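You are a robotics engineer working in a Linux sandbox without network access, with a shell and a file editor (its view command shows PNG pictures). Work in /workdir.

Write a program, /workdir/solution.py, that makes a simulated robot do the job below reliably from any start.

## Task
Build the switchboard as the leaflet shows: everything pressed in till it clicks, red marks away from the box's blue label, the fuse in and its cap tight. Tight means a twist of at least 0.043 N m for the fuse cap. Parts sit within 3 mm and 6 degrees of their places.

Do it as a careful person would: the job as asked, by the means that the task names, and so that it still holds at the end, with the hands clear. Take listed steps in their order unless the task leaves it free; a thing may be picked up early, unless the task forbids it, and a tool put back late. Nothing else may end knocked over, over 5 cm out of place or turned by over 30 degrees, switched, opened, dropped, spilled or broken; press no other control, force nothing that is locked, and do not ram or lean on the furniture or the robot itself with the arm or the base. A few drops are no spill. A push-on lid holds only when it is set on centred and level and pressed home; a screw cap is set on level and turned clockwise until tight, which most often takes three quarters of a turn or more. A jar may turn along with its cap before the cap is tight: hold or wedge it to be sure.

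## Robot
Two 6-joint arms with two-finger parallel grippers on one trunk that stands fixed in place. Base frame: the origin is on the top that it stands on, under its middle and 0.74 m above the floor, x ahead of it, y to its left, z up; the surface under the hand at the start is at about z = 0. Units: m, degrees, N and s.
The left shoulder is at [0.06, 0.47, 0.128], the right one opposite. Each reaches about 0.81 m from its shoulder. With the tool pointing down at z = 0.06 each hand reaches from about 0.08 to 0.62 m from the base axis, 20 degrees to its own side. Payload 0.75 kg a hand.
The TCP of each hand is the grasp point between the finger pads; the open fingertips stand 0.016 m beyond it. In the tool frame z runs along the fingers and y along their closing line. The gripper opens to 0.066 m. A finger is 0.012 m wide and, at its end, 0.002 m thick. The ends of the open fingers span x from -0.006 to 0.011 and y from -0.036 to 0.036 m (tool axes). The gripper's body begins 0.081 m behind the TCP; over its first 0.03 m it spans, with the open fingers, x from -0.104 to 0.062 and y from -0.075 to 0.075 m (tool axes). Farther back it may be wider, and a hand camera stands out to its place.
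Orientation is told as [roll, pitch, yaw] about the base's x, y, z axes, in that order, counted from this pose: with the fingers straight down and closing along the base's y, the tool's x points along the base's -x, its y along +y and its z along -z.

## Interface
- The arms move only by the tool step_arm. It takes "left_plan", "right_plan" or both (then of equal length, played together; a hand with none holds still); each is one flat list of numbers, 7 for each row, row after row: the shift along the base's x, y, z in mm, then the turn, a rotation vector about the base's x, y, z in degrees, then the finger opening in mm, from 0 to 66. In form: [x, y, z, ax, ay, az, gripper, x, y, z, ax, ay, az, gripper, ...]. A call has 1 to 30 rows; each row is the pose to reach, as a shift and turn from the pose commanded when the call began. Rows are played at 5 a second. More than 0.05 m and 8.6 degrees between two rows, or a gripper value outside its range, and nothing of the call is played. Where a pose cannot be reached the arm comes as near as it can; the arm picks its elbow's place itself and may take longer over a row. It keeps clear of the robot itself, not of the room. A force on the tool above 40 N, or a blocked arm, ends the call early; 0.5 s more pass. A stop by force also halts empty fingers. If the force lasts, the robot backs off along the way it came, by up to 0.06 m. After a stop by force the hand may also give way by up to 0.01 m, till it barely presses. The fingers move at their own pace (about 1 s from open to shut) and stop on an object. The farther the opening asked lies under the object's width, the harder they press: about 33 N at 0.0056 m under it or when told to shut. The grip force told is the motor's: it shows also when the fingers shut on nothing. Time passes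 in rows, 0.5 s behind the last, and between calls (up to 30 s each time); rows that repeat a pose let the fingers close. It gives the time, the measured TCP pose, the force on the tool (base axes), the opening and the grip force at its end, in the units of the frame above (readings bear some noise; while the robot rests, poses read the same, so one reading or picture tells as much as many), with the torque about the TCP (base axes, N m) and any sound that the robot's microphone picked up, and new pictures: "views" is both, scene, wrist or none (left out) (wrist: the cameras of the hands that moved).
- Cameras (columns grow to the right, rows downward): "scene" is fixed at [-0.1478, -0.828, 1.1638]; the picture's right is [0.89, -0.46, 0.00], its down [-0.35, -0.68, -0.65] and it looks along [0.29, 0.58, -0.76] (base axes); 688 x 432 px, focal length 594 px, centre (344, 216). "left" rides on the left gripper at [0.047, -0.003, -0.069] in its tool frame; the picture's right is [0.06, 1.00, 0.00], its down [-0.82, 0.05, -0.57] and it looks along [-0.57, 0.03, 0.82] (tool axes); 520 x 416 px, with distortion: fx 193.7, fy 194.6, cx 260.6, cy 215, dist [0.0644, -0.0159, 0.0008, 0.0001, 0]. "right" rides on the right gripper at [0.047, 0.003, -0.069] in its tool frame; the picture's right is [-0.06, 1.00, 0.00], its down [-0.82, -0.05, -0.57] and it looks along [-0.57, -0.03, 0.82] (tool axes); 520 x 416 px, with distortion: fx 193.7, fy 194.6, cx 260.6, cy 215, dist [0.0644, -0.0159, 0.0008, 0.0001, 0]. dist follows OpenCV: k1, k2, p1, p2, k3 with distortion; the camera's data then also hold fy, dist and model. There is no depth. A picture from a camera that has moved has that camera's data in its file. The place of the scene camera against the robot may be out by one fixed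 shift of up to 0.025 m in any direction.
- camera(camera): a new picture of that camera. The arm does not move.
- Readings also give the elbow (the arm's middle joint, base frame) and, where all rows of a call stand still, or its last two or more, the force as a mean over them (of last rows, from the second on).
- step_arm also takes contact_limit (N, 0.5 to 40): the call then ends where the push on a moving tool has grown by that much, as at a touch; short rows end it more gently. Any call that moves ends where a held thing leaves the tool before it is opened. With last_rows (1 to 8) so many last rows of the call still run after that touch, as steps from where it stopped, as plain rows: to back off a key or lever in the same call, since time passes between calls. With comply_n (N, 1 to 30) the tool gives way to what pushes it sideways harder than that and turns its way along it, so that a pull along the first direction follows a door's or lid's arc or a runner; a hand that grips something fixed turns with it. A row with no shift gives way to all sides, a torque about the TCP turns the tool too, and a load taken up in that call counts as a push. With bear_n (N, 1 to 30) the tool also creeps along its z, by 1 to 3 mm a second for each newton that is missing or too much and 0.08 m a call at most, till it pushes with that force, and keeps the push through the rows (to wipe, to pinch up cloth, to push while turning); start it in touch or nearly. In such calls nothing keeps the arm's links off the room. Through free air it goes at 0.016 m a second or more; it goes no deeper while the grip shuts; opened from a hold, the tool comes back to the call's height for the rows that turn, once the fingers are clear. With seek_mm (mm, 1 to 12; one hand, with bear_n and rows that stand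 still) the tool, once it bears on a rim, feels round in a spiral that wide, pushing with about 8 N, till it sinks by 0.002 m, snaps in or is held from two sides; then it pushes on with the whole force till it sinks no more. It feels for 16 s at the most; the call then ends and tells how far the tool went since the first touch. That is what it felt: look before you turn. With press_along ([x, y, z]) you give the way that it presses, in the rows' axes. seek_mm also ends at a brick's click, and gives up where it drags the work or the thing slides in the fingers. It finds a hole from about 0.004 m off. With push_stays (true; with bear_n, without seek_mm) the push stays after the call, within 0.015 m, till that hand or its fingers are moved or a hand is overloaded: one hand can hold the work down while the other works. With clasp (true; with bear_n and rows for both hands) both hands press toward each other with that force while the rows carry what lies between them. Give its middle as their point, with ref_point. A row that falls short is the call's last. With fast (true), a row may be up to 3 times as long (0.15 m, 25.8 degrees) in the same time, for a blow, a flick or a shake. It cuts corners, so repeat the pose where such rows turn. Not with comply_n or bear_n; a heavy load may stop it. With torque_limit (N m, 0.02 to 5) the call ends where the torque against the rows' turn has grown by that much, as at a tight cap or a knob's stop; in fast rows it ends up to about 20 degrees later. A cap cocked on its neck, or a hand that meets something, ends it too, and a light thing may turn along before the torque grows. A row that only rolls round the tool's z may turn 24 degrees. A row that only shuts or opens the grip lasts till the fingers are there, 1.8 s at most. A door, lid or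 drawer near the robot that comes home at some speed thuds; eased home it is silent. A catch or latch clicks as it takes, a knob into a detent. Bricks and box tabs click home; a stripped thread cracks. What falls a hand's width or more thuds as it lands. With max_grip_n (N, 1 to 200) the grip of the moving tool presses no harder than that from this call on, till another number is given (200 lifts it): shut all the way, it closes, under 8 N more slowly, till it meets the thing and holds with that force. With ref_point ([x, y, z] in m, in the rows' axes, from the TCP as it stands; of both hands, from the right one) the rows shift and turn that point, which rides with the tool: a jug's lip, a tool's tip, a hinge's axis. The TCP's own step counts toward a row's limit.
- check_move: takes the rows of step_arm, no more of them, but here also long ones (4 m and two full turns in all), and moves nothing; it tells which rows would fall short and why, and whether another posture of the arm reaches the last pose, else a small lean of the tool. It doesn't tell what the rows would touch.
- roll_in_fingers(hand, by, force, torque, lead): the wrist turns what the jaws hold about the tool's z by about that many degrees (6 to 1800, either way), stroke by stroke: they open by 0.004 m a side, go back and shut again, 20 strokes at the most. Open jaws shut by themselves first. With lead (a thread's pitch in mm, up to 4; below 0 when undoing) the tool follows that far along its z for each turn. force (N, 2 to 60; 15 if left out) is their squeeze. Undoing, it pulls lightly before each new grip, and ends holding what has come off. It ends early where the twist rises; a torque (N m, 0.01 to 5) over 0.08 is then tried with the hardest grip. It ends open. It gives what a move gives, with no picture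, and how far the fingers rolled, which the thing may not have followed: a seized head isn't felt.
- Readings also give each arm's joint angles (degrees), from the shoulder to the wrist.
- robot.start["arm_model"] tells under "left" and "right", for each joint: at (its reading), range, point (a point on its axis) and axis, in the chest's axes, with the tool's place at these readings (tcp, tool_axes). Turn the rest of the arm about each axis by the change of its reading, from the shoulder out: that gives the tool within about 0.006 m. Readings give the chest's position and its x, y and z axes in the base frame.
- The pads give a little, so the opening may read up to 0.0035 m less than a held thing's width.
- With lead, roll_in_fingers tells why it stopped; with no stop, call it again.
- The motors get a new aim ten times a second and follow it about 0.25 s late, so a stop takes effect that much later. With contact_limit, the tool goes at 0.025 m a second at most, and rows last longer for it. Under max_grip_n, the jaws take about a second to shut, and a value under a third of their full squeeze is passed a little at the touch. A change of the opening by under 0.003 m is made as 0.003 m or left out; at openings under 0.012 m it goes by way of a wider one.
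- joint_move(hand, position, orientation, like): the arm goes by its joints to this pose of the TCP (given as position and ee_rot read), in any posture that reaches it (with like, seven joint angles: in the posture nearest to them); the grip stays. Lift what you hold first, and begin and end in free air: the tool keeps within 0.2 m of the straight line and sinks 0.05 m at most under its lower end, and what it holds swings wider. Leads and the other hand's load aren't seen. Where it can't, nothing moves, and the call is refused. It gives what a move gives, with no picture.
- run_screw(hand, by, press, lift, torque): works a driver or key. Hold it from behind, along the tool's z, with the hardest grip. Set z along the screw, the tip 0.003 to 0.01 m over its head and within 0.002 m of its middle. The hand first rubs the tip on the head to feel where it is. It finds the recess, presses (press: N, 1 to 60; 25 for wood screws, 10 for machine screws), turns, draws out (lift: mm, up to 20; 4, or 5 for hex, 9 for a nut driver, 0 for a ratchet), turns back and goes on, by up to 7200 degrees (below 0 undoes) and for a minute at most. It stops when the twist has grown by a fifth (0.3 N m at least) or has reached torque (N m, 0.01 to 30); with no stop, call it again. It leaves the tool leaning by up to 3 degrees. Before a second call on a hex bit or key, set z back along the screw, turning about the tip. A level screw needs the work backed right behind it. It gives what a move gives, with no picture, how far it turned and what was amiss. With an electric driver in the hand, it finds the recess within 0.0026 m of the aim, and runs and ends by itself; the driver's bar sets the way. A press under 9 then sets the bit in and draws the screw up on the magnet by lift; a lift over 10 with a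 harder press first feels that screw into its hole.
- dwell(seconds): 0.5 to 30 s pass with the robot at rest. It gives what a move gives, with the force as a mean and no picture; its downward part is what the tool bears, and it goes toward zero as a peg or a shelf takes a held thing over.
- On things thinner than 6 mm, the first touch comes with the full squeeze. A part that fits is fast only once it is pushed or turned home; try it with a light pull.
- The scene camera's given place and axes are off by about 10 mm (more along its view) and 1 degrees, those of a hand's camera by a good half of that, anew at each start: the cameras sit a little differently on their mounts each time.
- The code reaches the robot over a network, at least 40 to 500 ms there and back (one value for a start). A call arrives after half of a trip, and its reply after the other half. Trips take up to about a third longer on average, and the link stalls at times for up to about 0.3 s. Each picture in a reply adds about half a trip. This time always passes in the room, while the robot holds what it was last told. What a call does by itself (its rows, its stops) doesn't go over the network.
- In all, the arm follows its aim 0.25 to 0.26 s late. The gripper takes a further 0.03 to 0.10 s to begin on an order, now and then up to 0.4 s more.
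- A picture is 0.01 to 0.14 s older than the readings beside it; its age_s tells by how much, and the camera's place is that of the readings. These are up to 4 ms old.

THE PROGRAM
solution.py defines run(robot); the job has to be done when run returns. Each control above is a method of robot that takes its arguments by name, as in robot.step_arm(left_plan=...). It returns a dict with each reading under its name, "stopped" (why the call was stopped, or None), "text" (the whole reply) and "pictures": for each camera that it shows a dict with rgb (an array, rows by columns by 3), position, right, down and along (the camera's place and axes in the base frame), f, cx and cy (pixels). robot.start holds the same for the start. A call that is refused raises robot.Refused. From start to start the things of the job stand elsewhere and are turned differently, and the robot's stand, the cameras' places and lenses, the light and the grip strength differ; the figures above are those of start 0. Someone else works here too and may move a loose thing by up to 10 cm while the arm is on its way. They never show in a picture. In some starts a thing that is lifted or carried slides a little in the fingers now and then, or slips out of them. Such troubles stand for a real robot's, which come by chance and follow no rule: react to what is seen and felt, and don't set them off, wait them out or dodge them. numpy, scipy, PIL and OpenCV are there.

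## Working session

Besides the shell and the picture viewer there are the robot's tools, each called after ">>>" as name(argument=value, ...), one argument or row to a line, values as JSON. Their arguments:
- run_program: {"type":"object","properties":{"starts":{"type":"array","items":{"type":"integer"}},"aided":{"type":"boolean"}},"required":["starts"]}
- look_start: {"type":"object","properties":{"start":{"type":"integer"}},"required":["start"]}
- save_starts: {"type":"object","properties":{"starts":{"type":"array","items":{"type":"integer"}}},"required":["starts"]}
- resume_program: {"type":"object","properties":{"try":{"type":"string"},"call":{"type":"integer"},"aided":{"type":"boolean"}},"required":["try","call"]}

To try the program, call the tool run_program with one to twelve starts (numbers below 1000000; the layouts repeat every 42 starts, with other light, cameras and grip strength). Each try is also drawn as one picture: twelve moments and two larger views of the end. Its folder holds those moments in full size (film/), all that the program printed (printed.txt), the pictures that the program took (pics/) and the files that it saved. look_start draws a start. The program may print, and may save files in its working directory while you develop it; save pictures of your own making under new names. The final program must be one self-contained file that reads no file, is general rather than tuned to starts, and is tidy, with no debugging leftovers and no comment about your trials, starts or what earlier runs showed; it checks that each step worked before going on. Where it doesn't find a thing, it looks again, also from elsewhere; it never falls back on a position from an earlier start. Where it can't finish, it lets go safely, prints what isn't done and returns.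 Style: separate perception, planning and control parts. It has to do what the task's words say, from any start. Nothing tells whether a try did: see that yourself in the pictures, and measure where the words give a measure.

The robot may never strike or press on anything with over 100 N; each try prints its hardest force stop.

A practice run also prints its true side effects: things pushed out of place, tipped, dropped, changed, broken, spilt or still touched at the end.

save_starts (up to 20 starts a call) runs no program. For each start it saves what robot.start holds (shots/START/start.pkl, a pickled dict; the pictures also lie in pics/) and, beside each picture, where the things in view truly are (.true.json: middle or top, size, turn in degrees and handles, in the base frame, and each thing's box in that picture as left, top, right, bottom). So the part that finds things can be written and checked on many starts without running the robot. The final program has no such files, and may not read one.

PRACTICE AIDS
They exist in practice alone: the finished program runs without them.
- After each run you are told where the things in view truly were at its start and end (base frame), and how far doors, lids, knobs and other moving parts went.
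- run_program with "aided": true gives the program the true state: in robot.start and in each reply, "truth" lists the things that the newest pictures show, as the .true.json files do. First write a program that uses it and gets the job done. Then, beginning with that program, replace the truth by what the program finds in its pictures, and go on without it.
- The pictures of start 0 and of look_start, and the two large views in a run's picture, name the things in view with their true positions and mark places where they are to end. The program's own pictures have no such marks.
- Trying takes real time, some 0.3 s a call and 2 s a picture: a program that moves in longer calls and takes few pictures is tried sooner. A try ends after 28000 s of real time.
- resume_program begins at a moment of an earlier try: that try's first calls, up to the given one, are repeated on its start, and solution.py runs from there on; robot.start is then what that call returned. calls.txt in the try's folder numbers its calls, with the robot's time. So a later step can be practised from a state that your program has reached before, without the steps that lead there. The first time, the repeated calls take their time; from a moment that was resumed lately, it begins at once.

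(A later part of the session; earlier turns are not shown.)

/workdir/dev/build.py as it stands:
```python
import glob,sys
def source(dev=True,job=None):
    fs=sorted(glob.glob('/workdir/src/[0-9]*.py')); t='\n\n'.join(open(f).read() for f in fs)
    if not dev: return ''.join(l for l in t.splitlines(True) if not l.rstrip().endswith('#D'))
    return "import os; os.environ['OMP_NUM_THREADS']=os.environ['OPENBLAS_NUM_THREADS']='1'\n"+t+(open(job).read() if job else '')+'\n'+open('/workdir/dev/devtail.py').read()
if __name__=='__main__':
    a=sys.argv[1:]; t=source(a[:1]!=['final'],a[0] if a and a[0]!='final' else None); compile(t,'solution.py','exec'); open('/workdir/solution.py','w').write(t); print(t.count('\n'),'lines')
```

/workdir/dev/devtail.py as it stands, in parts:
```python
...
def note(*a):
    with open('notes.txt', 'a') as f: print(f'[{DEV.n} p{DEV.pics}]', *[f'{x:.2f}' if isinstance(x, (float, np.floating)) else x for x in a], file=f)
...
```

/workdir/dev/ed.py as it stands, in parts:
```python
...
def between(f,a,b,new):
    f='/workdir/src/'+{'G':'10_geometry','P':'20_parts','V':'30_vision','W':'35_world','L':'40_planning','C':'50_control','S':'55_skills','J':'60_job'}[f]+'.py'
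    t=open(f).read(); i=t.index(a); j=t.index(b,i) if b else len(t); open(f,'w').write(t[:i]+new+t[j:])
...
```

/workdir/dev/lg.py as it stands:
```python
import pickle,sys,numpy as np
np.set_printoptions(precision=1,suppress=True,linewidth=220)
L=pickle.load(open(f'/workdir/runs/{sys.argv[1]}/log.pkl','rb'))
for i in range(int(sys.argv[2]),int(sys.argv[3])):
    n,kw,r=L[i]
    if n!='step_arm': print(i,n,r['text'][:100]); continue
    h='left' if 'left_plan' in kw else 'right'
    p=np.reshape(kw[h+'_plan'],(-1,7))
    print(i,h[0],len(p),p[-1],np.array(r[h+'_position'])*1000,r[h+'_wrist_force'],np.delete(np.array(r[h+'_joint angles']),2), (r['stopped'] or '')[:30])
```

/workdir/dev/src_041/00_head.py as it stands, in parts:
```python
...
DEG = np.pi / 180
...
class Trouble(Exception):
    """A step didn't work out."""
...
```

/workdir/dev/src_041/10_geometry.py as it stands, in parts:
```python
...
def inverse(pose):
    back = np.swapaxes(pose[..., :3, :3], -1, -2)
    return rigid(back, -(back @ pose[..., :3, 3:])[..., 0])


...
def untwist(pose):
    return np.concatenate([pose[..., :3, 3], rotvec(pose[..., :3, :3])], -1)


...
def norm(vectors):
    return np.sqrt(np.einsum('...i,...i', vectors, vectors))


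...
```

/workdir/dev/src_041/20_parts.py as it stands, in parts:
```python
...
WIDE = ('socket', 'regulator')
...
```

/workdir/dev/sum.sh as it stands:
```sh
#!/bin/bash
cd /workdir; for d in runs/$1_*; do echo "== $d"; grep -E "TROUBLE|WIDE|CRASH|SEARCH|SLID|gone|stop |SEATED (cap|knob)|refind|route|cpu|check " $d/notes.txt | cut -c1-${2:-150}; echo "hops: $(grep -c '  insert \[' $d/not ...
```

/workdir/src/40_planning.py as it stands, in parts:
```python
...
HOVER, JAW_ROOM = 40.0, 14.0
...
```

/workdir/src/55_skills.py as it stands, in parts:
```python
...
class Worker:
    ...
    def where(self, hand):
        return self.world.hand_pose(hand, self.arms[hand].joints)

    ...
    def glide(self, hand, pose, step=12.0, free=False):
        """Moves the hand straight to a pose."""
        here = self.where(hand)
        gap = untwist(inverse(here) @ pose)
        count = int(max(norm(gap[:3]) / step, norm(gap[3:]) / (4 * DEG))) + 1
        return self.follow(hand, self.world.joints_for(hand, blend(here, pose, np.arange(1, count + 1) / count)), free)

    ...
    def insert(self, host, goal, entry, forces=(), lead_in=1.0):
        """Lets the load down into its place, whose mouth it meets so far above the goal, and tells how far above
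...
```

```bash
cd /workdir; n(){ awk -v a=$2 -v b=$3 -F'[][ ]' '$2>=a && $2<b' runs/$1/notes.txt | grep -v "route\|check\|SEARCH\|  mark " | cut -c1-${4:-170}; }; n 043_start326 440 570 | grep -v "bear\|align\|insert\|borne" | head -70
```

```text
[442 p101]   plan pilot light 14.45 [('l', 0, 32, 0.5), ('l', 2, 52, 1.5), ('r', 2, 0, 0.0), ('r', 1, 0, 0.4)] 16 4
[449 p102]    measure pilot light False score 0.00 len 234 in 0.00 shown 1.00 d [-0.01  0.03 -0.01 -0.   -0.    0.  ]
[449 p102]   gone pilot light [112.69 -93.5    9.07]
[449 p102]   adopt? fuse holder True [  64. -147.    8.] score 0.76 in 0.77 around 0.81 shown 1.00 0
[449 p102]   take pilot light 16 False [0. 0. 0. 0. 0. 0.]
[449 p102] TROUBLE the pilot light is not where or what it seemed
[453 p102]   plan pilot light 14.45 [('l', 0, 32, 0.5), ('l', 2, 52, 1.5), ('r', 2, 0, 0.0), ('r', 1, 0, 0.4)] 16 4
[456 p103]   take pilot light 16 True [-0.06  0.12 -1.62  0.05  0.18 -0.01]
[458 p104]   take pilot light 0 True [-0.06  0.01 -1.89  0.05  0.29 -0.03]
[460 p104]   grip [0.64 0.4  1.52] opening 43.90 45.00
[462 p105]   held [ 0.25  0.03  2.42  0.09  0.86 -0.17]
[464 p105]   plan pilot light 7.95 [('l', 2, 53, 1.5), ('r', 2, 0, 0.0), ('r', 1, 0, 0.4)] 14 3
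[468 p106]    measure box False score 0.10 len 132 in 0.29 shown 0.12 d [ 0.07  0.22  0.22 -0.01 -0.05  0.04]
[471 p106]   set down [ 0.39  0.47  0.61  0.29 -0.06  0.15]
[473 p107]    measure box False score 0.10 len 141 in 0.34 shown 0.13 d [ 0.23  0.02  0.49 -0.04 -0.09 -0.02]
[474 p107]   plan pilot light 6.41 [('r', 0, 0, 0.0), ('r', 1, 0, 0.4)] 2 2
[481 p108]    measure pilot light False score 0.08 len 355 in 0.51 shown 1.00 d [ 0.46  0.06 -0.02  0.12 -0.    0.09]
[481 p108]   adopt? fuse holder True [115. -85.  17.] score 0.77 in 0.77 around 0.77 shown 1.00 1
[481 p108]   take pilot light 16 False [0. 0. 0. 0. 0. 0.]
[481 p108] TROUBLE the pilot light is not where or what it seemed
[483 p108]   plan pilot light 6.41 [('r', 0, 0, 0.0), ('r', 1, 0, 0.4)] 2 2
[487 p109]   take pilot light 16 True [ 0.15  0.04  0.04  0.    0.22 -0.1 ]
[489 p110]   take pilot light 0 True [ 0.18  0.07  0.06 -0.01  0.42 -0.13]
[491 p110]   grip [0.99 0.49 0.38] opening 43.90 45.00
[493 p111]   held [ 0.6  -0.02  0.66  0.04  0.59  0.1 ]
[493 p111]   plan pilot light 0.10 [('r', 1, 0, 0.1)] 1 1
[512 p113]   let go at 5.34
[515 p114]   rest [-0.07  0.08  5.55 -0.08  0.04 -0.08]
[515 p114]   face pilot light [[-150.0, -150.0], [-150.0, -150.0], [0.0, 0.0], [-150.0, -150.0]] 0
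[527 p115]     heard heard: snap
[531 p116]   pushed pilot light True True [-0.02  0.13  0.25 -0.06 -0.    0.04]
[531 p116]   SEATED 5 pilot light True [-0.02  0.13  0.25 -0.06 -0.    0.04]
[531 p116] CHECKPOINT 8 call 531
[535 p116]   plan switch 20.42 [('r', 0, 19, 0.2), ('r', 3, 20, 0.2), ('l', 3, 32, 0.5), ('l', 2, 52, 1.5), ('r', 2, 0, 0.0), ('r', 1, 0, 0.0)] 33 6
[538 p117]   take switch 16 True [ 0.01  0.01 -0.03 -0.01 -0.08 -0.02]
[540 p118]   take switch 0 True [ 0.03  0.02 -0.06 -0.   -0.11  0.02]
[542 p118]   grip [ 0.47  0.07 -0.97] opening 43.90 45.00
[544 p119]   held [ 0.98 -0.06 -1.33 -0.22 -0.81 -0.04]
[548 p119]   plan switch 14.36 [('r', 4, 19, 0.3), ('l', 4, 32, 0.5), ('l', 2, 52, 1.5), ('r', 2, 0, 0.0), ('r', 1, 0, 0.0)] 32 5
[554 p120]   set down [ 1.21  0.73 -1.04  0.02 -0.04 -0.04]
[559 p121]   plan switch 14.05 [('l', 0, 32, 0.5), ('l', 2, 52, 1.5), ('r', 2, 0, 0.0), ('r', 1, 0, 0.0)] 16 4
[566 p122]    measure switch False score 0.13 len 231 in 0.64 shown 1.00 d [-0.36  1.39 -0.51  0.25 -0.12 -0.03]
[566 p122]    measure switch False score 0.20 len 222 in 0.79 shown 1.00 d [-0.7   1.48  2.07  0.62 -0.03  0.07]
[566 p122]   adopt? fuse holder True [124. -77.  11.] score 0.78 in 0.91 around 0.76 shown 1.00 1
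[566 p122]   take switch 16 False [0. 0. 0. 0. 0. 0.]
[566 p122] TROUBLE the switch is not where or what it seemed
```

```bash
cd /workdir; dev/e <<'E'
between(S,"        for _ in range(4):\n            miss = untwist(inverse(self.where(hand)) @ pose)","    def insert(",'''        for slack in (1, 1, 1, 1.3, 1.7, 2, 2.5, 3, 3.5, 4):
            miss = untwist(inverse(self.where(hand)) @ pose)
            if (norm((self.where(hand) - pose)[:2, 3]) < slack * tolerance and norm(miss[:3]) < 2 + slack
                    and norm(miss[3:]) < 0.6 * DEG * slack):
                note('   HOVER', slack) if slack > 1.5 else 0  #D
                return
            self.glide(hand, pose)
        raise Trouble(f'the {hand} hand does not get to where it should')

''')
E
python dev/build.py; grep -h "WIDE" runs/043_*/notes.txt | wc -l;  grep -c "WIDE" runs/043_*/notes.txt; grep -h "WIDE" runs/043_*/notes.txt | awk '{print}' | python -c "
import sys,re
for l in sys.stdin:
    v=[float(x) for x in re.findall(r'-?\d+\.\d*',l)][:6]
    if sum(x*x for x in v[:3])**.5>9 or sum(x*x for x in v[3:])**.5>2.2: print(l.strip()[:150])"
```

```text
2669 lines
19
runs/043_start312/notes.txt:0
runs/043_start313/notes.txt:2
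runs/043_start314/notes.txt:1
runs/043_start315/notes.txt:1
runs/043_start316/notes.txt:2
runs/043_start317/notes.txt:4
runs/043_start318/notes.txt:0
runs/043_start319/notes.txt:5
runs/043_start320/notes.txt:2
runs/043_start322/notes.txt:2
runs/043_start323/notes.txt:0
runs/043_start326/notes.txt:0
[747 p164]    WIDE left True 4 [ 2.69  0.48  9.19 -0.55  0.54  0.1 ] [-0.05 -0.68 -0.47  0.12  0.37 -0.1 ]
```

>>> run_program(
  starts=[327,328,329,330,331,332,333,334,335,336,337,338],
)

```text
start 327: the program ran to its end; ended at 2404 s after 1569 calls; force stops 0; side effects: none; picture: runs/044_start327/film.png
truly, at the start (base frame, m): switchboard box middle [0.394, -0.023, 0.02], turned -179.0 degrees; cartridge fuse middle [0.432, -0.279, 0.021], turned -96.0 degrees; switch module middle [0.266, -0.217, 0.011], turned 125.0 degrees; socket module middle [0.352, -0.231, 0.016], turned -103.0 degrees; switch module middle [0.203, 0.337, 0.011], turned -120.0 degrees; socket module middle [0.243, -0.054, 0.016], turned -165.0 degrees; fuse holder module middle [0.265, 0.057, 0.011], turned 178.0 degrees; pilot light module middle [0.31, 0.346, 0.01], turned -1.0 degrees; switch module middle [0.135, 0.052, 0.011], turned -139.0 degrees; bell push module middle [0.39, 0.267, 0.01], turned -30.0 degrees; fan regulator module middle [0.457, -0.367, 0.021], turned 20.0 degrees; regulator knob middle [0.346, -0.158, 0.008], turned 44.0 degrees; fuse cap middle [0.132, -0.238, 0.009], turned -67.0 degrees; cover frame middle [0.313, 0.137, 0.004], turned 9.0 degrees; cover frame middle [0.2, -0.502, 0.004], turned 111.0 degrees; fuse block middle [0.432, -0.279, 0.008], turned -96.0 degrees
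truly, at the end (base frame, m): switchboard box middle [0.386, -0.02, 0.02], turned -175.0 degrees; switch module middle [0.445, -0.054, 0.036], turned -175.0 degrees; socket module middle [0.411, -0.057, 0.034], turned -175.0 degrees; switch module middle [0.394, 0.02, 0.035], turned -176.0 degrees; socket module middle [0.344, -0.062, 0.034], turned -175.0 degrees; fuse holder module middle [0.438, 0.024, 0.036], turned -175.0 degrees; pilot light module middle [0.416, 0.023, 0.034], turned -175.0 degrees; switch module middle [0.378, -0.059, 0.035], turned -175.0 degrees; bell push module middle [0.371, 0.019, 0.035], turned -175.0 degrees; fan regulator module middle [0.338, 0.015, 0.039], turned -175.0 degrees; regulator knob middle [0.338, 0.015, 0.058], turned -175.0 degrees; fuse cap middle [0.438, 0.024, 0.058], turned 76.0 degrees; cover frame middle [0.389, -0.058, 0.044], turned 5.0 degrees; cover frame middle [0.382, 0.019, 0.044], turned 5.0 degrees; long lamp stem middle [0.21, 0.55, 0.04], turned -90.0 degrees; lamp oil bowl middle [0.33, 0.465, 0.012], turned -90.0 degrees

start 328: the program ran to its end; ended at 1876 s after 1032 calls; force stops 0; side effects: none; picture: runs/044_start328/film.png
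truly, at the start (base frame, m): switchboard box middle [0.301, -0.056, 0.02], turned -90.0 degrees; cartridge fuse middle [0.281, -0.232, 0.021], turned -66.0 degrees; switch module middle [0.155, -0.138, 0.011], turned -73.0 degrees; socket module middle [0.439, -0.154, 0.016], turned -27.0 degrees; switch module middle [0.361, 0.308, 0.011], turned -5.0 degrees; socket module middle [0.378, -0.447, 0.016], turned -144.0 degrees; fuse holder module middle [0.218, 0.175, 0.011], turned 128.0 degrees; pilot light module middle [0.261, 0.092, 0.01], turned 120.0 degrees; switch module middle [0.115, 0.211, 0.011], turned 16.0 degrees; bell push module middle [0.447, 0.005, 0.01], turned 76.0 degrees; fan regulator module middle [0.188, -0.341, 0.021], turned -170.0 degrees; fuse cap middle [0.13, -0.07, 0.009], turned -102.0 degrees; cover frame middle [0.392, 0.176, 0.004], turned 57.0 degrees; cover frame middle [0.399, -0.285, 0.004], turned -113.0 degrees; fuse block middle [0.281, -0.232, 0.008], turned -66.0 degrees; switchboard leaflet middle [0.618, -0.02, 0.133], turned -90.0 degrees
truly, at the end (base frame, m): switchboard box middle [0.302, -0.056, 0.02], turned -90.0 degrees; switch module middle [0.341, 0.0, 0.035], turned -90.0 degrees; socket module middle [0.341, -0.101, 0.034], turned -90.0 degrees; switch module middle [0.341, -0.067, 0.036], turned -90.0 degrees; socket module middle [0.341, -0.034, 0.034], turned -90.0 degrees; fuse holder module middle [0.263, 0.0, 0.036], turned -90.0 degrees; pilot light module middle [0.263, -0.022, 0.034], turned -90.0 degrees; switch module middle [0.263, -0.045, 0.036], turned -90.0 degrees; bell push module middle [0.263, -0.067, 0.035], turned -90.0 degrees; fan regulator module middle [0.263, -0.101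, 0.039], turned -90.0 degrees; regulator knob middle [0.263, -0.101, 0.058], turned -90.0 degrees; fuse cap middle [0.263, 0.0, 0.058], turned 42.0 degrees; cover frame middle [0.263, -0.056, 0.044], turned 90.0 degrees; cover frame middle [0.341, -0.056, 0.044], turned 90.0 degrees; long lamp stem middle [0.21, 0.55, 0.04], turned -90.0 degrees; lamp oil bowl middle [0.33, 0.465, 0.012], turned -90.0 degrees

start 329: the program ran to its end; ended at 6760 s after 2960 calls; force stops 0; side effects: none; picture: runs/044_start329/film.png
truly, at the start (base frame, m): switchboard box middle [0.435, -0.137, 0.02], turned -16.0 degrees; cartridge fuse middle [0.448, -0.403, 0.021], turned -102.0 degrees; switch module middle [0.271, -0.212, 0.011], turned -70.0 degrees; socket module middle [0.271, -0.362, 0.016], turned 102.0 degrees; switch module middle [0.389, 0.092, 0.011], turned 176.0 degrees; socket module middle [0.498, -0.32, 0.016], turned -120.0 degrees; fuse holder module middle [0.303, 0.074, 0.011], turned 119.0 degrees; pilot light module middle [0.385, 0.185, 0.01], turned -18.0 degrees; switch module middle [0.506, 0.069, 0.011], turned -84.0 degrees; bell push module middle [0.288, 0.279, 0.01], turned -34.0 degrees; fan regulator module middle [0.252, -0.028, 0.021], turned -24.0 degrees; regulator knob middle [0.18, 0.027, 0.008], turned -59.0 degrees; fuse cap middle [0.122, -0.163, 0.009], turned -38.0 degrees; cover frame middle [0.53, 0.217, 0.004], turned -104.0 degrees; cover frame middle [0.279, -0.483, 0.004], turned 163.0 degrees; fuse block middle [0.448, -0.403, 0.008], turned -102.0 degrees
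truly, at the end (base frame, m): switchboard box middle [0.435, -0.138, 0.02], turned -16.0 degrees; cartridge fuse middle [0.45, -0.397, 0.031], turned -92.0 degrees; switch module middle [0.457, -0.105, 0.035], turned -16.0 degrees; socket module middle [0.424, -0.095, 0.034], turned -16.0 degrees; switch module middle [0.413, -0.172, 0.036], turned -17.0 degrees; socket module middle [0.489, -0.114, 0.034], turned -17.0 degrees; fuse holder module middle [0.37, -0.16, 0.036], turned 164.0 degrees; pilot light module middle [0.391, -0.167, 0.034], turned 164.0 degrees; switch module middle [0.392, -0.085, 0.035], turned -16.0 degrees; bell push module middle [0.435, -0.18, 0.035], turned -16.0 degrees; fan regulator module middle [0.467, -0.189, 0.039], turned -16.0 degrees; regulator knob middle [0.467, -0.189, 0.058], turned -16.0 degrees; fuse cap middle [0.122, -0.163, 0.009], turned -38.0 degrees; cover frame middle [0.425, -0.176, 0.044], turned 164.0 degrees; cover frame middle [0.446, -0.101, 0.044], turned -16.0 degrees; long lamp stem middle [0.26, 0.5, 0.04], turned -90.0 degrees
Stopped: no fuse was found. Not done: fuse, fuse cap

start 330: the program ran to its end; ended at 1899 s after 1053 calls; force stops 0; side effects: none; picture: runs/044_start330/film.png
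truly, at the start (base frame, m): switchboard box middle [0.365, -0.165, 0.02], turned 91.0 degrees; cartridge fuse middle [0.348, -0.405, 0.021], turned -83.0 degrees; switch module middle [0.465, 0.044, 0.011], turned 74.0 degrees; socket module middle [0.147, -0.118, 0.016], turned -124.0 degrees; switch module middle [0.226, -0.185, 0.011], turned 146.0 degrees; socket module middle [0.392, -0.014, 0.016], turned 174.0 degrees; fuse holder module middle [0.247, 0.126, 0.011], turned -115.0 degrees; pilot light module middle [0.319, 0.193, 0.01], turned 42.0 degrees; switch module middle [0.354, 0.291, 0.011], turned -81.0 degrees; bell push module middle [0.236, 0.009, 0.01], turned -44.0 degrees; fan regulator module middle [0.288, -0.474, 0.021], turned -92.0 degrees; regulator knob middle [0.268, -0.291, 0.008], turned 4.0 degrees; fuse cap middle [0.455, -0.044, 0.009], turned -81.0 degrees; cover frame middle [0.508, 0.221, 0.004], turned -155.0 degrees; cover frame middle [0.415, -0.314, 0.004], turned 177.0 degrees; fuse block middle [0.348, -0.405, 0.008], turned -83.0 degrees
truly, at the end (base frame, m): switchboard box middle [0.366, -0.165, 0.02], turned 91.0 degrees; switch module middle [0.326, -0.155, 0.036], turned 91.0 degrees; socket module middle [0.327, -0.189, 0.034], turned 91.0 degrees; switch module middle [0.328, -0.222, 0.035], turned 91.0 degrees; socket module middle [0.326, -0.121, 0.034], turned 91.0 degrees; fuse holder module middle [0.405, -0.221, 0.036], turned 91.0 degrees; pilot light module middle [0.405, -0.199, 0.034], turned 91.0 degrees; switch module middle [0.405, -0.176, 0.036], turned 91.0 degrees; bell push module middle [0.404, -0.154, 0.035], turned 91.0 degrees; fan regulator module middle [0.404, -0.12, 0.039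], turned 91.0 degrees; regulator knob middle [0.404, -0.12, 0.058], turned 91.0 degrees; fuse cap middle [0.405, -0.221, 0.058], turned -138.0 degrees; cover frame middle [0.405, -0.165, 0.044], turned -89.0 degrees; cover frame middle [0.327, -0.166, 0.044], turned 91.0 degrees; long lamp stem middle [0.26, 0.5, 0.04], turned -90.0 degrees; wide lamp collar middle [0.26, 0.42, 0.006], turned -90.0 degrees

start 331: the program ran to its end; ended at 2367 s after 1110 calls; force stops 0; side effects: none; picture: runs/044_start331/film.png
truly, at the start (base frame, m): switchboard box middle [0.364, 0.073, 0.02], turned 40.0 degrees; cartridge fuse middle [0.307, -0.229, 0.021], turned -87.0 degrees; switch module middle [0.348, 0.408, 0.011], turned 125.0 degrees; socket module middle [0.256, -0.109, 0.016], turned 35.0 degrees; socket module middle [0.178, -0.163, 0.016], turned -79.0 degrees; fuse holder module middle [0.108, 0.079, 0.011], turned -5.0 degrees; pilot light module middle [0.145, 0.303, 0.01], turned -103.0 degrees; switch module middle [0.158, 0.171, 0.011], turned -112.0 degrees; bell push module middle [0.247, 0.26, 0.01], turned 74.0 degrees; fan regulator module middle [0.217, -0.302, 0.021], turned 148.0 degrees; regulator knob middle [0.447, -0.25, 0.008], turned 1.0 degrees; fuse cap middle [0.396, -0.345, 0.009], turned 109.0 degrees; cover frame middle [0.505, 0.357, 0.004], turned -152.0 degrees; cover frame middle [0.387, -0.14, 0.004], turned -94.0 degrees; fuse block middle [0.307, -0.229, 0.008], turned -87.0 degrees; switchboard leaflet middle [0.603, 0.059, 0.133], turned -92.0 degrees
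truly, at the end (base frame, m): switchboard box middle [0.364, 0.069, 0.02], turned 40.0 degrees; cartridge fuse middle [0.345, 0.002, 0.045], turned -111.0 degrees; switch module middle [0.379, 0.032, 0.035], turned 40.0 degrees; socket module middle [0.373, 0.127, 0.034], turned 40.0 degrees; switch module middle [0.295, 0.063, 0.036], turned 40.0 degrees; socket module middle [0.321, 0.084, 0.034], turned 39.0 degrees; fuse holder module middle [0.345, 0.003, 0.036], turned -141.0 degrees; pilot light module middle [0.362, 0.017, 0.034], turned -140.0 degrees; switch module middle [0.347, 0.106, 0.036], turned 40.0 degrees; bell push module middle [0.397, 0.046, 0.035], turned 40.0 degrees; fan regulator module middle [0.423, 0.067, 0.039], turned 39.0 degrees; regulator knob middle [0.423, 0.067, 0.058], turned 41.0 degrees; fuse cap middle [0.345, 0.003, 0.058], turned 28.0 degrees; cover frame middle [0.388, 0.038, 0.044], turned 40.0 degrees; cover frame middle [0.339, 0.099, 0.044], turned -141.0 degrees; lamp oil bowl middle [0.33, 0.565, 0.012], turned -90.0 degrees

start 332: the program ran to its end; ended at 2202 s after 1066 calls; force stops 0; side effects: none; picture: runs/044_start332/film.png
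truly, at the start (base frame, m): switchboard box middle [0.44, -0.001, 0.02], turned -111.0 degrees; cartridge fuse middle [0.418, -0.351, 0.021], turned -100.0 degrees; switch module middle [0.275, 0.23, 0.011], turned -86.0 degrees; socket module middle [0.566, -0.295, 0.016], turned -130.0 degrees; switch module middle [0.269, -0.002, 0.011], turned -59.0 degrees; socket module middle [0.156, 0.086, 0.016], turned 8.0 degrees; fuse holder module middle [0.103, 0.194, 0.011], turned 13.0 degrees; pilot light module middle [0.284, 0.14, 0.01], turned -89.0 degrees; switch module middle [0.277, 0.314, 0.011], turned -124.0 degrees; bell push module middle [0.487, 0.161, 0.01], turned -44.0 degrees; fan regulator module middle [0.291, -0.099, 0.021], turned 20.0 degrees; regulator knob middle [0.347, 0.161, 0.008], turned -128.0 degrees; fuse cap middle [0.278, -0.344, 0.009], turned -47.0 degrees; cover frame middle [0.446, 0.286, 0.004], turned -28.0 degrees; cover frame middle [0.406, -0.264, 0.004], turned 3.0 degrees; fuse block middle [0.418, -0.351, 0.008], turned -100.0 degrees
truly, at the end (base frame, m): switchboard box middle [0.442, 0.002, 0.02], turned -110.0 degrees; switch module middle [0.475, -0.022, 0.035], turned -110.0 degrees; socket module middle [0.487, 0.01, 0.034], turned -110.0 degrees; switch module middle [0.498, 0.041, 0.035], turned -110.0 degrees; socket module middle [0.463, -0.054, 0.034], turned -110.0 degrees; fuse holder module middle [0.425, 0.068, 0.036], turned 70.0 degrees; pilot light module middle [0.417, 0.047, 0.034], turned -110.0 degrees; switch module middle [0.409, 0.026, 0.035], turned -111.0 degrees; bell push module middle [0.402, 0.005, 0.035], turned -111.0 degrees; fan regulator module middle [0.39, -0.027, 0.039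], turned -110.0 degrees; regulator knob middle [0.39, -0.027, 0.058], turned -109.0 degrees; fuse cap middle [0.425, 0.068, 0.058], turned -84.0 degrees; cover frame middle [0.406, 0.016, 0.044], turned 70.0 degrees; cover frame middle [0.479, -0.012, 0.044], turned 70.0 degrees; wide lamp collar middle [0.26, 0.52, 0.006], turned -90.0 degrees; long lamp stem middle [0.26, 0.6, 0.04], turned -90.0 degrees

start 333: the program ran to its end; ended at 2185 s after 1126 calls; force stops 0; side effects: none; picture: runs/044_start333/film.png
truly, at the start (base frame, m): switchboard box middle [0.298, -0.012, 0.02], turned -171.0 degrees; cartridge fuse middle [0.329, -0.303, 0.021], turned -81.0 degrees; switch module middle [0.368, 0.134, 0.011], turned -6.0 degrees; socket module middle [0.452, -0.031, 0.016], turned 45.0 degrees; switch module middle [0.107, 0.145, 0.011], turned 50.0 degrees; socket module middle [0.22, -0.3, 0.016], turned -6.0 degrees; fuse holder module middle [0.445, 0.174, 0.011], turned -7.0 degrees; pilot light module middle [0.273, 0.199, 0.01], turned -38.0 degrees; switch module middle [0.295, 0.291, 0.011], turned 131.0 degrees; bell push module middle [0.109, 0.058, 0.01], turned 148.0 degrees; fan regulator module middle [0.09, -0.115, 0.021], turned -59.0 degrees; regulator knob middle [0.262, -0.36, 0.008], turned 119.0 degrees; fuse cap middle [0.591, -0.247, 0.009], turned -16.0 degrees; cover frame middle [0.51, 0.319, 0.004], turned 135.0 degrees; cover frame middle [0.422, -0.273, 0.004], turned -97.0 degrees; fuse block middle [0.329, -0.303, 0.008], turned -81.0 degrees
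truly, at the end (base frame, m): switchboard box middle [0.297, -0.012, 0.02], turned -170.0 degrees; switch module middle [0.359, -0.041, 0.035], turned -170.0 degrees; socket module middle [0.326, -0.046, 0.034], turned -171.0 degrees; switch module middle [0.302, 0.028, 0.035], turned -170.0 degrees; socket module middle [0.259, -0.058, 0.034], turned -170.0 degrees; fuse holder module middle [0.346, 0.036, 0.036], turned 9.0 degrees; pilot light module middle [0.324, 0.033, 0.034], turned 10.0 degrees; switch module middle [0.292, -0.052, 0.036], turned -170.0 degrees; bell push module middle [0.279, 0.025, 0.035], turned -171.0 degrees; fan regulator module middle [0.246, 0.019, 0.039], turned -170.0 degrees; regulator knob middle [0.246, 0.019, 0.058], turned -171.0 degrees; fuse cap middle [0.346, 0.036, 0.058], turned 69.0 degrees; cover frame middle [0.291, 0.027, 0.044], turned -170.0 degrees; cover frame middle [0.303, -0.05, 0.044], turned -170.0 degrees; wide lamp collar middle [0.26, 0.52, 0.006], turned -90.0 degrees; long lamp stem middle [0.26, 0.6, 0.04], turned -90.0 degrees

start 334: the program ran to its end; ended at 2228 s after 1137 calls; force stops 3, the hardest at 49 N; side effects: none; picture: runs/044_start334/film.png
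truly, at the start (base frame, m): switchboard box middle [0.266, 0.144, 0.02], turned -90.0 degrees; cartridge fuse middle [0.204, -0.31, 0.021], turned -65.0 degrees; switch module middle [0.226, 0.282, 0.011], turned 164.0 degrees; socket module middle [0.174, 0.004, 0.016], turned -162.0 degrees; switch module middle [0.1, 0.242, 0.011], turned -81.0 degrees; socket module middle [0.115, -0.246, 0.016], turned -92.0 degrees; fuse holder module middle [0.099, -0.097, 0.011], turned -26.0 degrees; pilot light module middle [0.123, 0.169, 0.01], turned -162.0 degrees; switch module middle [0.069, 0.346, 0.011], turned 90.0 degrees; bell push module middle [0.4, 0.04, 0.01], turned 10.0 degrees; fan regulator module middle [0.191, -0.222, 0.021], turned -172.0 degrees; regulator knob middle [0.321, -0.32, 0.008], turned 42.0 degrees; fuse cap middle [0.135, 0.067, 0.009], turned -67.0 degrees; cover frame middle [0.45, 0.35, 0.004], turned -95.0 degrees; cover frame middle [0.34, -0.225, 0.004], turned -2.0 degrees; switchboard leaflet middle [0.565, 0.011, 0.133], turned -90.0 degrees
truly, at the end (base frame, m): switchboard box middle [0.264, 0.139, 0.02], turned -92.0 degrees; switch module middle [0.303, 0.127, 0.036], turned -92.0 degrees; socket module middle [0.304, 0.16, 0.034], turned -92.0 degrees; switch module middle [0.305, 0.194, 0.035], turned -92.0 degrees; socket module middle [0.302, 0.093, 0.034], turned -92.0 degrees; fuse holder module middle [0.227, 0.196, 0.036], turned 88.0 degrees; pilot light module middle [0.226, 0.174, 0.034], turned -92.0 degrees; switch module middle [0.225, 0.151, 0.035], turned -92.0 degrees; bell push module middle [0.224, 0.129, 0.035], turned -92.0 degrees; fan regulator module middle [0.224, 0.095, 0.039], turned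 -92.0 degrees; regulator knob middle [0.224, 0.095, 0.058], turned -92.0 degrees; fuse cap middle [0.227, 0.196, 0.058], turned -101.0 degrees; cover frame middle [0.225, 0.14, 0.044], turned 88.0 degrees; cover frame middle [0.303, 0.138, 0.044], turned 88.0 degrees; lamp oil bowl middle [0.28, 0.565, 0.012], turned -90.0 degrees; wide lamp collar middle [0.16, 0.57, 0.006], turned -90.0 degrees

start 335: the program ran to its end; ended at 2165 s after 993 calls; force stops 0; side effects: none; picture: runs/044_start335/film.png
truly, at the start (base frame, m): switchboard box middle [0.317, 0.033, 0.02], turned -90.0 degrees; cartridge fuse middle [0.363, -0.297, 0.021], turned -82.0 degrees; switch module middle [0.315, 0.23, 0.011], turned 87.0 degrees; socket module middle [0.241, -0.158, 0.016], turned -82.0 degrees; switch module middle [0.47, 0.116, 0.011], turned 40.0 degrees; socket module middle [0.197, -0.231, 0.016], turned 170.0 degrees; fuse holder module middle [0.159, 0.12, 0.011], turned -114.0 degrees; pilot light module middle [0.464, 0.023, 0.01], turned 144.0 degrees; switch module middle [0.544, 0.362, 0.011], turned -169.0 degrees; bell push module middle [0.055, 0.083, 0.01], turned -81.0 degrees; fan regulator module middle [0.092, -0.197, 0.021], turned -87.0 degrees; regulator knob middle [0.278, -0.308, 0.008], turned 29.0 degrees; fuse cap middle [0.167, 0.005, 0.009], turned -126.0 degrees; cover frame middle [0.428, 0.236, 0.004], turned -49.0 degrees; cover frame middle [0.332, -0.164, 0.004], turned 101.0 degrees; fuse block middle [0.363, -0.297, 0.008], turned -82.0 degrees
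truly, at the end (base frame, m): switchboard box middle [0.318, 0.033, 0.02], turned -91.0 degrees; switch module middle [0.357, 0.021, 0.036], turned -91.0 degrees; socket module middle [0.357, 0.055, 0.034], turned -91.0 degrees; switch module middle [0.358, 0.089, 0.036], turned -91.0 degrees; socket module middle [0.356, -0.013, 0.034], turned -91.0 degrees; fuse holder module middle [0.279, 0.09, 0.036], turned -91.0 degrees; pilot light module middle [0.279, 0.067, 0.034], turned 89.0 degrees; switch module middle [0.279, 0.045, 0.036], turned -91.0 degrees; bell push module middle [0.278, 0.022, 0.035], turned -91.0 degrees; fan regulator module middle [0.278, -0.012, 0.039], turned -91.0 degrees; regulator knob middle [0.278, -0.012, 0.058], turned -91.0 degrees; fuse cap middle [0.279, 0.09, 0.058], turned 52.0 degrees; cover frame middle [0.279, 0.033, 0.044], turned 89.0 degrees; cover frame middle [0.357, 0.032, 0.044], turned 89.0 degrees; lamp oil bowl middle [0.33, 0.565, 0.012], turned -90.0 degrees; wide lamp collar middle [0.21, 0.57, 0.006], turned -90.0 degrees

start 336: the program ran to its end; ended at 1887 s after 1026 calls; force stops 0; side effects: none; picture: runs/044_start336/film.png
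truly, at the start (base frame, m): switchboard box middle [0.332, -0.041, 0.02], turned 91.0 degrees; cartridge fuse middle [0.336, -0.243, 0.021], turned -86.0 degrees; switch module middle [0.234, 0.292, 0.011], turned -82.0 degrees; socket module middle [0.449, -0.19, 0.016], turned -87.0 degrees; switch module middle [0.141, 0.075, 0.011], turned -34.0 degrees; socket module middle [0.168, -0.018, 0.016], turned -107.0 degrees; fuse holder module middle [0.148, 0.342, 0.011], turned 65.0 degrees; pilot light module middle [0.493, 0.145, 0.01], turned -33.0 degrees; switch module middle [0.238, 0.19, 0.011], turned 123.0 degrees; bell push module middle [0.369, 0.161, 0.01], turned 103.0 degrees; fan regulator module middle [0.215, -0.235, 0.021], turned -55.0 degrees; fuse cap middle [0.33, -0.402, 0.009], turned -46.0 degrees; cover frame middle [0.519, 0.33, 0.004], turned 50.0 degrees; cover frame middle [0.522, -0.355, 0.004], turned 63.0 degrees; fuse block middle [0.336, -0.243, 0.008], turned -86.0 degrees; switchboard leaflet middle [0.669, 0.005, 0.133], turned -90.0 degrees
truly, at the end (base frame, m): switchboard box middle [0.338, -0.037, 0.02], turned 85.0 degrees; switch module middle [0.295, -0.089, 0.035], turned 85.0 degrees; socket module middle [0.303, 0.012, 0.034], turned 85.0 degrees; switch module middle [0.376, -0.051, 0.035], turned 85.0 degrees; socket module middle [0.297, -0.056, 0.034], turned 85.0 degrees; fuse holder module middle [0.372, -0.096, 0.036], turned 85.0 degrees; pilot light module middle [0.374, -0.073, 0.034], turned 85.0 degrees; switch module middle [0.3, -0.022, 0.036], turned 85.0 degrees; bell push module middle [0.378, -0.029, 0.035], turned 85.0 degrees; fan regulator module middle [0.381, 0.005, 0.039], turned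 85.0 degrees; regulator knob middle [0.381, 0.005, 0.058], turned 87.0 degrees; fuse cap middle [0.372, -0.096, 0.058], turned -128.0 degrees; cover frame middle [0.377, -0.04, 0.044], turned 85.0 degrees; cover frame middle [0.299, -0.033, 0.044], turned 85.0 degrees; wide lamp collar middle [0.26, 0.52, 0.006], turned -90.0 degrees; long lamp stem middle [0.26, 0.6, 0.04], turned -90.0 degrees

start 337: the program ran to its end; ended at 2114 s after 1214 calls; force stops 0; side effects: none; picture: runs/044_start337/film.png
truly, at the start (base frame, m): switchboard box middle [0.249, 0.006, 0.02], turned -87.0 degrees; cartridge fuse middle [0.393, -0.326, 0.021], turned -97.0 degrees; switch module middle [0.106, 0.133, 0.011], turned 75.0 degrees; socket module middle [0.07, -0.23, 0.016], turned 53.0 degrees; switch module middle [0.321, 0.308, 0.011], turned 31.0 degrees; socket module middle [0.231, -0.253, 0.016], turned -7.0 degrees; fuse holder module middle [0.48, 0.174, 0.011], turned -134.0 degrees; pilot light module middle [0.191, 0.152, 0.01], turned 4.0 degrees; switch module middle [0.141, 0.344, 0.011], turned 41.0 degrees; bell push module middle [0.476, 0.268, 0.01], turned 89.0 degrees; fan regulator module middle [0.32, -0.256, 0.021], turned 178.0 degrees; regulator knob middle [0.397, -0.141, 0.008], turned -115.0 degrees; fuse cap middle [0.191, -0.331, 0.009], turned -83.0 degrees; cover frame middle [0.403, 0.003, 0.004], turned 78.0 degrees; cover frame middle [0.507, -0.13, 0.004], turned 95.0 degrees; fuse block middle [0.393, -0.326, 0.008], turned -97.0 degrees
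truly, at the end (base frame, m): switchboard box middle [0.247, 0.007, 0.02], turned -87.0 degrees; cartridge fuse middle [0.204, 0.061, 0.045], turned 121.0 degrees; switch module middle [0.286, -0.002, 0.036], turned -87.0 degrees; socket module middle [0.284, 0.032, 0.034], turned -87.0 degrees; switch module middle [0.282, 0.066, 0.035], turned -87.0 degrees; socket module middle [0.288, -0.036, 0.034], turned -87.0 degrees; fuse holder module middle [0.204, 0.061, 0.036], turned 93.0 degrees; pilot light module middle [0.205, 0.039, 0.034], turned 93.0 degrees; switch module middle [0.207, 0.016, 0.036], turned -87.0 degrees; bell push module middle [0.208, -0.006, 0.035], turned -88.0 degrees; fan regulator module middle [0.21, -0.04, 0.039], turned -87.0 degrees; regulator knob middle [0.21, -0.04, 0.058], turned -88.0 degrees; fuse cap middle [0.204, 0.061, 0.058], turned 46.0 degrees; cover frame middle [0.286, 0.009, 0.044], turned -87.0 degrees; cover frame middle [0.208, 0.005, 0.044], turned 93.0 degrees; wide lamp collar middle [0.26, 0.52, 0.006], turned -90.0 degrees

start 338: the program ran to its end; ended at 1804 s after 1054 calls; force stops 0; side effects: none; picture: runs/044_start338/film.png
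truly, at the start (base frame, m): switchboard box middle [0.209, -0.096, 0.02], turned 153.0 degrees; cartridge fuse middle [0.358, -0.396, 0.021], turned -94.0 degrees; switch module middle [0.373, 0.321, 0.011], turned -94.0 degrees; socket module middle [0.41, -0.172, 0.016], turned -176.0 degrees; switch module middle [0.227, 0.059, 0.011], turned -58.0 degrees; socket module middle [0.363, -0.52, 0.016], turned -131.0 degrees; fuse holder module middle [0.337, 0.225, 0.011], turned 96.0 degrees; pilot light module middle [0.082, 0.063, 0.01], turned -140.0 degrees; switch module middle [0.358, 0.086, 0.011], turned 108.0 degrees; bell push module middle [0.263, 0.283, 0.01], turned 148.0 degrees; fan regulator module middle [0.23, -0.277, 0.021], turned -155.0 degrees; regulator knob middle [0.477, -0.046, 0.008], turned -88.0 degrees; fuse cap middle [0.376, -0.112, 0.009], turned 25.0 degrees; cover frame middle [0.497, 0.171, 0.004], turned 0.0 degrees; cover frame middle [0.457, -0.311, 0.004], turned 99.0 degrees; fuse block middle [0.358, -0.396, 0.008], turned -94.0 degrees
truly, at the end (base frame, m): switchboard box middle [0.208, -0.098, 0.02], turned 152.0 degrees; switch module middle [0.18, -0.128, 0.036], turned 152.0 degrees; socket module middle [0.21, -0.143, 0.034], turned 152.0 degrees; switch module middle [0.236, -0.069, 0.036], turned 152.0 degrees; socket module middle [0.15, -0.112, 0.034], turned 152.0 degrees; fuse holder module middle [0.276, -0.09, 0.036], turned -28.0 degrees; pilot light module middle [0.256, -0.08, 0.034], turned 152.0 degrees; switch module middle [0.24, -0.159, 0.036], turned 152.0 degrees; bell push module middle [0.216, -0.059, 0.036], turned 152.0 degrees; fan regulator module middle [0.186, -0.043, 0.039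], turned 152.0 degrees; regulator knob middle [0.186, -0.043, 0.058], turned 152.0 degrees; fuse cap middle [0.276, -0.09, 0.058], turned -36.0 degrees; cover frame middle [0.19, -0.133, 0.044], turned -28.0 degrees; cover frame middle [0.226, -0.064, 0.044], turned -28.0 degrees; long lamp stem middle [0.26, 0.5, 0.04], turned -90.0 degrees; wide lamp collar middle [0.26, 0.42, 0.006], turned -90.0 degrees
```

```bash
cd /workdir; cat > dev/n <<'E'
#!/bin/bash
awk -v a=$2 -v b=$3 -F'[][ ]' '$2>=a && $2<b' /workdir/runs/$1/notes.txt | grep -v "route\|check\|  mark " | cut -c1-${4:-170}
E
chmod +x dev/n; dev/sum.sh 044 130 | grep -v "route\|check \|WIDE\|SLID\|cpu\|gone\|SEATED knob" | head -70; grep -h HOVER runs/044*/notes.txt | cut -d']' -f2 | sort | uniq -c
```

```text
== runs/044_start327
[1566 p290]   SEATED cap 720 [ 0.06  0.03 -0.65  0.13  0.17 -0.  ]
hops: 14 fails: 17
== runs/044_start328
[1029 p193]   SEATED cap 728 [-0.05 -0.   -0.31  0.06  0.1  -0.  ]
hops: 14 fails: 4
== runs/044_start329
[369 p91] TROUBLE the pilot light is not where or what it seemed
[370 p91]   SEARCH pilot light [396.99 178.61   0.  ] [[562.0, -89.0, 12.0], [568.0, 115.0, 12.0], [319.0, -156.0, 12.0], [-46.0, 
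[551 p129] stop right stopped in row 23 (right hand): the held thing left the tool; the commanded pose is now the measured one
[551 p129] TROUBLE the bell push slipped out of the fingers
[551 p129]   SEARCH bell push [ 431.76 -183.08    0.  ] [[562.0, -89.0, 12.0], [564.0, -175.0, 17.0], [262.0, 411.0, 10.0], [302.0
[882 p217] stop left stopped in row 4 (left hand): the held thing left the tool; the commanded pose is now the measured one
[882 p217] TROUBLE the frame slipped out of the fingers
[882 p217]   SEARCH frame [238.79 -58.38   0.  ] [[260.0, 415.0, 10.0], [562.0, -88.0, 12.0], [564.0, -181.0, 15.0], [360.0, 384.0
[896 p221] stop right stopped in row 21 (right hand): the held thing left the tool; the commanded pose is now the measured one
[896 p221] TROUBLE the frame slipped out of the fingers
[896 p221]   SEARCH frame [ 365.8  -124.96    0.  ] [[260.0, 415.0, 10.0], [562.0, -88.0, 12.0], [564.0, -181.0, 15.0], [360.0, 38
[986 p232] TROUBLE the frame did not go into its place
[1080 p245] TROUBLE the frame did not go into its place
[1216 p265] stop right heard: thud | stopped in row 6 (right hand): the held thing left the tool; the commanded pose is now the me
[1216 p265] TROUBLE the fuse slipped out of the fingers
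[1216 p265]   SEARCH fuse [ 445.43 -371.15    0.  ] [[260.0, 415.0, 10.0], [563.0, -88.0, 13.0], [564.0, -199.0, 16.0], [360.0, 38
[1501 p359]   SEARCH fuse [ 445.43 -371.15    0.  ] [[259.0, 416.0, 10.0], [563.0, -88.0, 13.0], [360.0, 385.0, 11.0], [564.0, -19
[1707 p414] stop left left hand out of reach, approached as far as the arm can: row 10 (row 10: the arm would meet the robot's bod
[1710 p414] stop left left hand out of reach, approached as far as the arm can: row 1 (row 1: the arm would meet the robot's body;
[1710 p414] TROUBLE the left arm was stopped on its way
[1710 p414]   SEARCH fuse [ 445.43 -371.15    0.  ] [[260.0, 416.0, 10.0], [604.0, -262.0, 20.0], [359.0, 386.0, 11.0], [-57.0, -1
[2005 p504]   SEARCH fuse [ 445.43 -371.15    0.  ] [[260.0, 416.0, 10.0], [-58.0, -171.0, 10.0], [359.0, 387.0, 11.0], [562.0, -9
[2335 p602] TROUBLE no fuse was found
[2335 p602]   SEARCH fuse [ 445.43 -371.15    0.  ] [[260.0, 417.0, 10.0], [603.0, -262.0, 19.0], [-59.0, -173.0, 9.0], [359.0, 38
[2649 p696]   SEARCH fuse [ 445.43 -371.15    0.  ] [[260.0, 417.0, 10.0], [-60.0, -173.0, 9.0], [-60.0, -236.0, 16.0], [359.0, 38
[2958 p790] TROUBLE no fuse was found
hops: 24 fails: 23
== runs/044_start330
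[526 p123] TROUBLE the switch is not where or what it seemed
[527 p123]   SEARCH switch [159.68  39.7   -0.  ] [[407.0, -10.0, 17.0], [377.0, 370.0, 12.0], [312.0, 181.0, 22.0], [544.0, -197.
[1050 p206]   SEATED cap 728 [ 0.11 -0.   -0.93 -0.02  0.07 -0.  ]
hops: 14 fails: 22
== runs/044_start331
[474 p107] stop left stopped in row 5 (left hand): the held thing left the tool; the commanded pose is now the measured one
[474 p107] TROUBLE the pilot light slipped out of the fingers
[475 p107]   SEARCH pilot light [154.93 253.68   0.  ] [[504.0, 180.0, 12.0], [282.0, -89.0, 12.0], [279.0, -18.0, 12.0], [174.0, 
[826 p173] TROUBLE the frame is not where or what it seemed
[1107 p212]   SEATED cap 728 [ 0.08 -0.04 -0.2   0.05  0.01  0.  ]
hops: 14 fails: 5
== runs/044_start332
[695 p152] stop right stopped in row 23 (right hand): the held thing left the tool; the commanded pose is now the measured one
[695 p152] TROUBLE the frame slipped out of the fingers
[695 p152]   SEARCH frame [461.33 -23.69   0.  ] [[566.0, -34.0, 18.0], [318.0, -81.0, 12.0], [562.0, 88.0, 12.0], [350.0, 48.0, 1
[1064 p205]   SEATED cap 728 [ 0.07 -0.04 -0.99 -0.01  0.06 -0.  ]
hops: 14 fails: 6
== runs/044_start333
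[261 p68] stop right heard: thud | stopped in row 6 (right hand): the held thing left the tool; the commanded pose is now the meas
[261 p68] TROUBLE the switch slipped out of the fingers
[261 p68]   SEARCH switch [ 445.18 -386.76    0.  ] [[-55.0, 137.0, 19.0], [566.0, -122.0, 22.0], [-44.0, -210.0, 22.0], [459.0, -
[678 p157] TROUBLE what was taken for the bell push has another face
[1123 p224]   SEATED cap 728 [-0.11  0.03 -0.73 -0.01 -0.09 -0.  ]
hops: 15 fails: 1
== runs/044_start334
[790 p179] stop left stopped in row 1 (left hand): the held thing left the tool; the commanded pose is now the measured one
[790 p179] TROUBLE the frame slipped out of the fingers
[790 p179]   SEARCH frame [312.8  181.76   0.  ] [[472.0, 190.0, 21.0], [462.0, 87.0, 19.0], [201.0, -233.0, 19.0], [218.0, 250.0,
[819 p187] stop left stops so far: 1, the hardest at 46 N | stopped in row 3 (left hand): the force on the tool passed its limit a
[821 p187] stop left stops so far: 2, the hardest at 49 N | stopped in row 3 (left hand): the force on the tool passed its limit a
[823 p187] stop left stops so far: 3, the hardest at 49 N | stopped in row 3 (left hand): the force on the tool passed its limit a
[1135 p229]   SEATED cap 728 [ 0.08 -0.1  -0.93  0.06  0.07 -0.  ]
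hops: 15 fails: 7
== runs/044_start335
[991 p197]   SEATED cap 728 [-0.05  0.1  -0.95 -0.15  0.    0.  ]
     14     HOVER 1.70
      6     HOVER 2
      1     HOVER 2.50
```

```bash
cd /workdir; dev/n 044_start334 785 830 210; python dev/lg.py 044_start334 808 826 | cut -c1-170
```

```text
[786 p178]   grip [-0.33  0.34  0.47] opening 57.40 58.60
[788 p179]   held [-0.85  0.08  0.59  0.13  0.25  0.09]
[788 p179]   plan frame 0.00 [('l', 1, 0, 0.0)] 1 1
[790 p179] stop left stopped in row 1 (left hand): the held thing left the tool; the commanded pose is now the measured one
[790 p179] TROUBLE the frame slipped out of the fingers
[790 p179]   SEARCH frame [312.8  181.76   0.  ] [[472.0, 190.0, 21.0], [462.0, 87.0, 19.0], [201.0, -233.0, 19.0], [218.0, 250.0, 12.0], [114.0, -245.0, 22.0], [74.0, 335.0, 22.0], [102.0, 260.0, 17.0], [204.0
[800 p182]   FALLEN? frame 3 1.10 0.39 middle [317.79 226.47  38.92] tilt 67.16
[810 p185]   adopt? frame True [288. 228.   4.] score 0.70 in 0.76 around 0.66 shown 0.66 0
[812 p185]   plan frame 23.80 [('l', 0, 7, 0.8), ('l', 2, 7, 0.0), ('l', 2, 0, 0.0), ('l', 1, 0, 0.0)] 12 4
[815 p186]   take frame 16 True [-0.22 -0.62  0.07  0.    0.01 -0.04]
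[817 p187]    SLID frame True 0.10 0.90 [-0.56 -3.01 -0.12  4.61  6.6   3.16]
[817 p187]   take frame 0 True [-0.73 -3.66 -0.13  4.78  6.5   3.12]
[819 p187] stop left stops so far: 1, the hardest at 46 N | stopped in row 3 (left hand): the force on the tool passed its limit at 46 N (the readings are from after the stop); the commanded pose is now the mea
[821 p187] stop left stops so far: 2, the hardest at 49 N | stopped in row 3 (left hand): the force on the tool passed its limit at 49 N (the readings are from after the stop); the commanded pose is now the mea
[823 p187] stop left stops so far: 3, the hardest at 49 N | stopped in row 3 (left hand): the force on the tool passed its limit at 44 N (the readings are from after the stop); the commanded pose is now the mea
[824 p187]   grip [-2.8  -0.46  4.16] opening 7.90 6.40
[826 p188]    measure box False score 0.07 len 620 in 0.56 shown 0.18 d [ 0.08  0.15 -0.05 -0.   -0.   -0.05]
[826 p188]   held [-3.02 -1.25  4.38 -0.48  0.14 -0.53]
[828 p188]   plan frame 7.03 [('l', 2, 7, 0.0), ('l', 2, 0, 0.0), ('l', 1, 0, 0.0)] 2 3
808 l 30 [ 36.1  53.   14.9 -43.1  17.8 141.3  66. ] [290.9 293.9 106.8] [-1.8, 1.8, -0.5] [ 42.    7.1 108.3  -6.8  87.6  -0.4] 
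809 l 22 [ 78.7 -31.5 -15.4  -0.   34.8  74.7  66. ] [371.3 260.2  87.1] [0.0, 0.0, -0.4] [ 16.3  33.1  86.1  36.1 103.8  42.3] 
810 l 1 [ 0.  0.  0.  0.  0.  0. 66.] [371.3 260.2  87.1] [-0.9, -0.6, 0.1] [ 16.3  33.1  86.1  36.1 103.8  42.3] 
811 check_move every row is in reach
812 check_move every row is in reach
813 l 29 [ -94.1    0.4    6.1  -62.9  -46.3 -124.4   20.4] [278.1 261.8  94.8] [2.6, -2.3, -1.0] [ 38.3   1.7 115.4   8.4  73.3 -80.4] 
814 l 23 [-24.4   7.3 -37.2  -4.  -18.5 -78.5  20.4] [252.1 269.8  60.6] [-0.5, -0.1, -0.2] [  49.5   -8.8  134.5   -6.3   48.6 -140.8] 
815 l 1 [ 0.   0.   0.   0.   0.   0.  20.4] [252.1 269.8  60.6] [-0.6, 0.7, -0.4] [  49.5   -8.8  134.5   -6.3   48.6 -140.8] 
816 l 6 [  0.4   0.2 -24.3  -0.1   0.1  -0.1  20.4] [252.9 270.3  35.9] [0.8, -0.3, -0.5] [  49.4   -5.2  136.6   -6.9   43.  -140.2] 
817 l 1 [ 0.   0.   0.   0.   0.   0.  20.4] [252.9 270.2  35.9] [0.7, 0.0, -0.4] [  49.4   -5.2  136.6   -6.9   43.  -140.2] 
818 l 6 [ -2.5   1.7 -24.5  -6.8  -4.5   2.9  20.4] [251.4 271.7  16.5] [-8.1, 8.2, 22.9] [  48.9   -6.4  144.5   -8.6   27.9 -135. ] 
819 l 4 [-0.4  0.1 -1.2  0.1  0.1 -0.  20.4] [251.5 271.8  16.6] [-1.4, 2.9, 7.7] [  49.    -6.5  144.6   -9.1   27.8 -134.2] stopped in row 3 (left hand): 
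820 l 4 [-1.7  0.4 -4.8  0.3  0.6 -0.2 20.4] [251.4 271.7  16.5] [-8.9, 7.9, 24.6] [  48.9   -6.5  144.7   -8.6   27.6 -134.7] 
821 l 4 [-1.6  0.5 -4.6  0.6  0.5 -0.3 20.4] [251.4 271.9  16.6] [-0.7, 2.3, 7.6] [  48.8   -6.6  144.7   -8.6   27.6 -134.8] stopped in row 3 (left hand): 
822 l 4 [-1.6  0.3 -4.8  0.6  0.6 -0.3 20.4] [251.4 271.6  16.5] [-9.6, 10.8, 24.6] [  48.9   -6.5  144.7   -8.8   27.6 -134.6] 
823 l 4 [-1.3  0.3 -4.4  0.5  0.5 -0.3 20.4] [251.4 271.8  16.6] [-1.6, 2.0, 8.5] [  48.9   -6.5  144.6   -8.8   27.7 -134.6] stopped in row 3 (left hand): 
824 l 2 [0. 0. 0. 0. 0. 0. 0.] [252.4 272.   16.8] [0.8, 1.2, 0.5] [  48.8   -6.5  144.6   -9.1   27.6 -133.2] 
825 l 7 [ 1.   0.9 40.6 -0.2 -0.1  1.4  0. ] [251.9 272.9  56.1] [-1.4, 0.6, -0.8] [  48.8  -13.5  141.5   -6.8   37.6 -135.7] 
```

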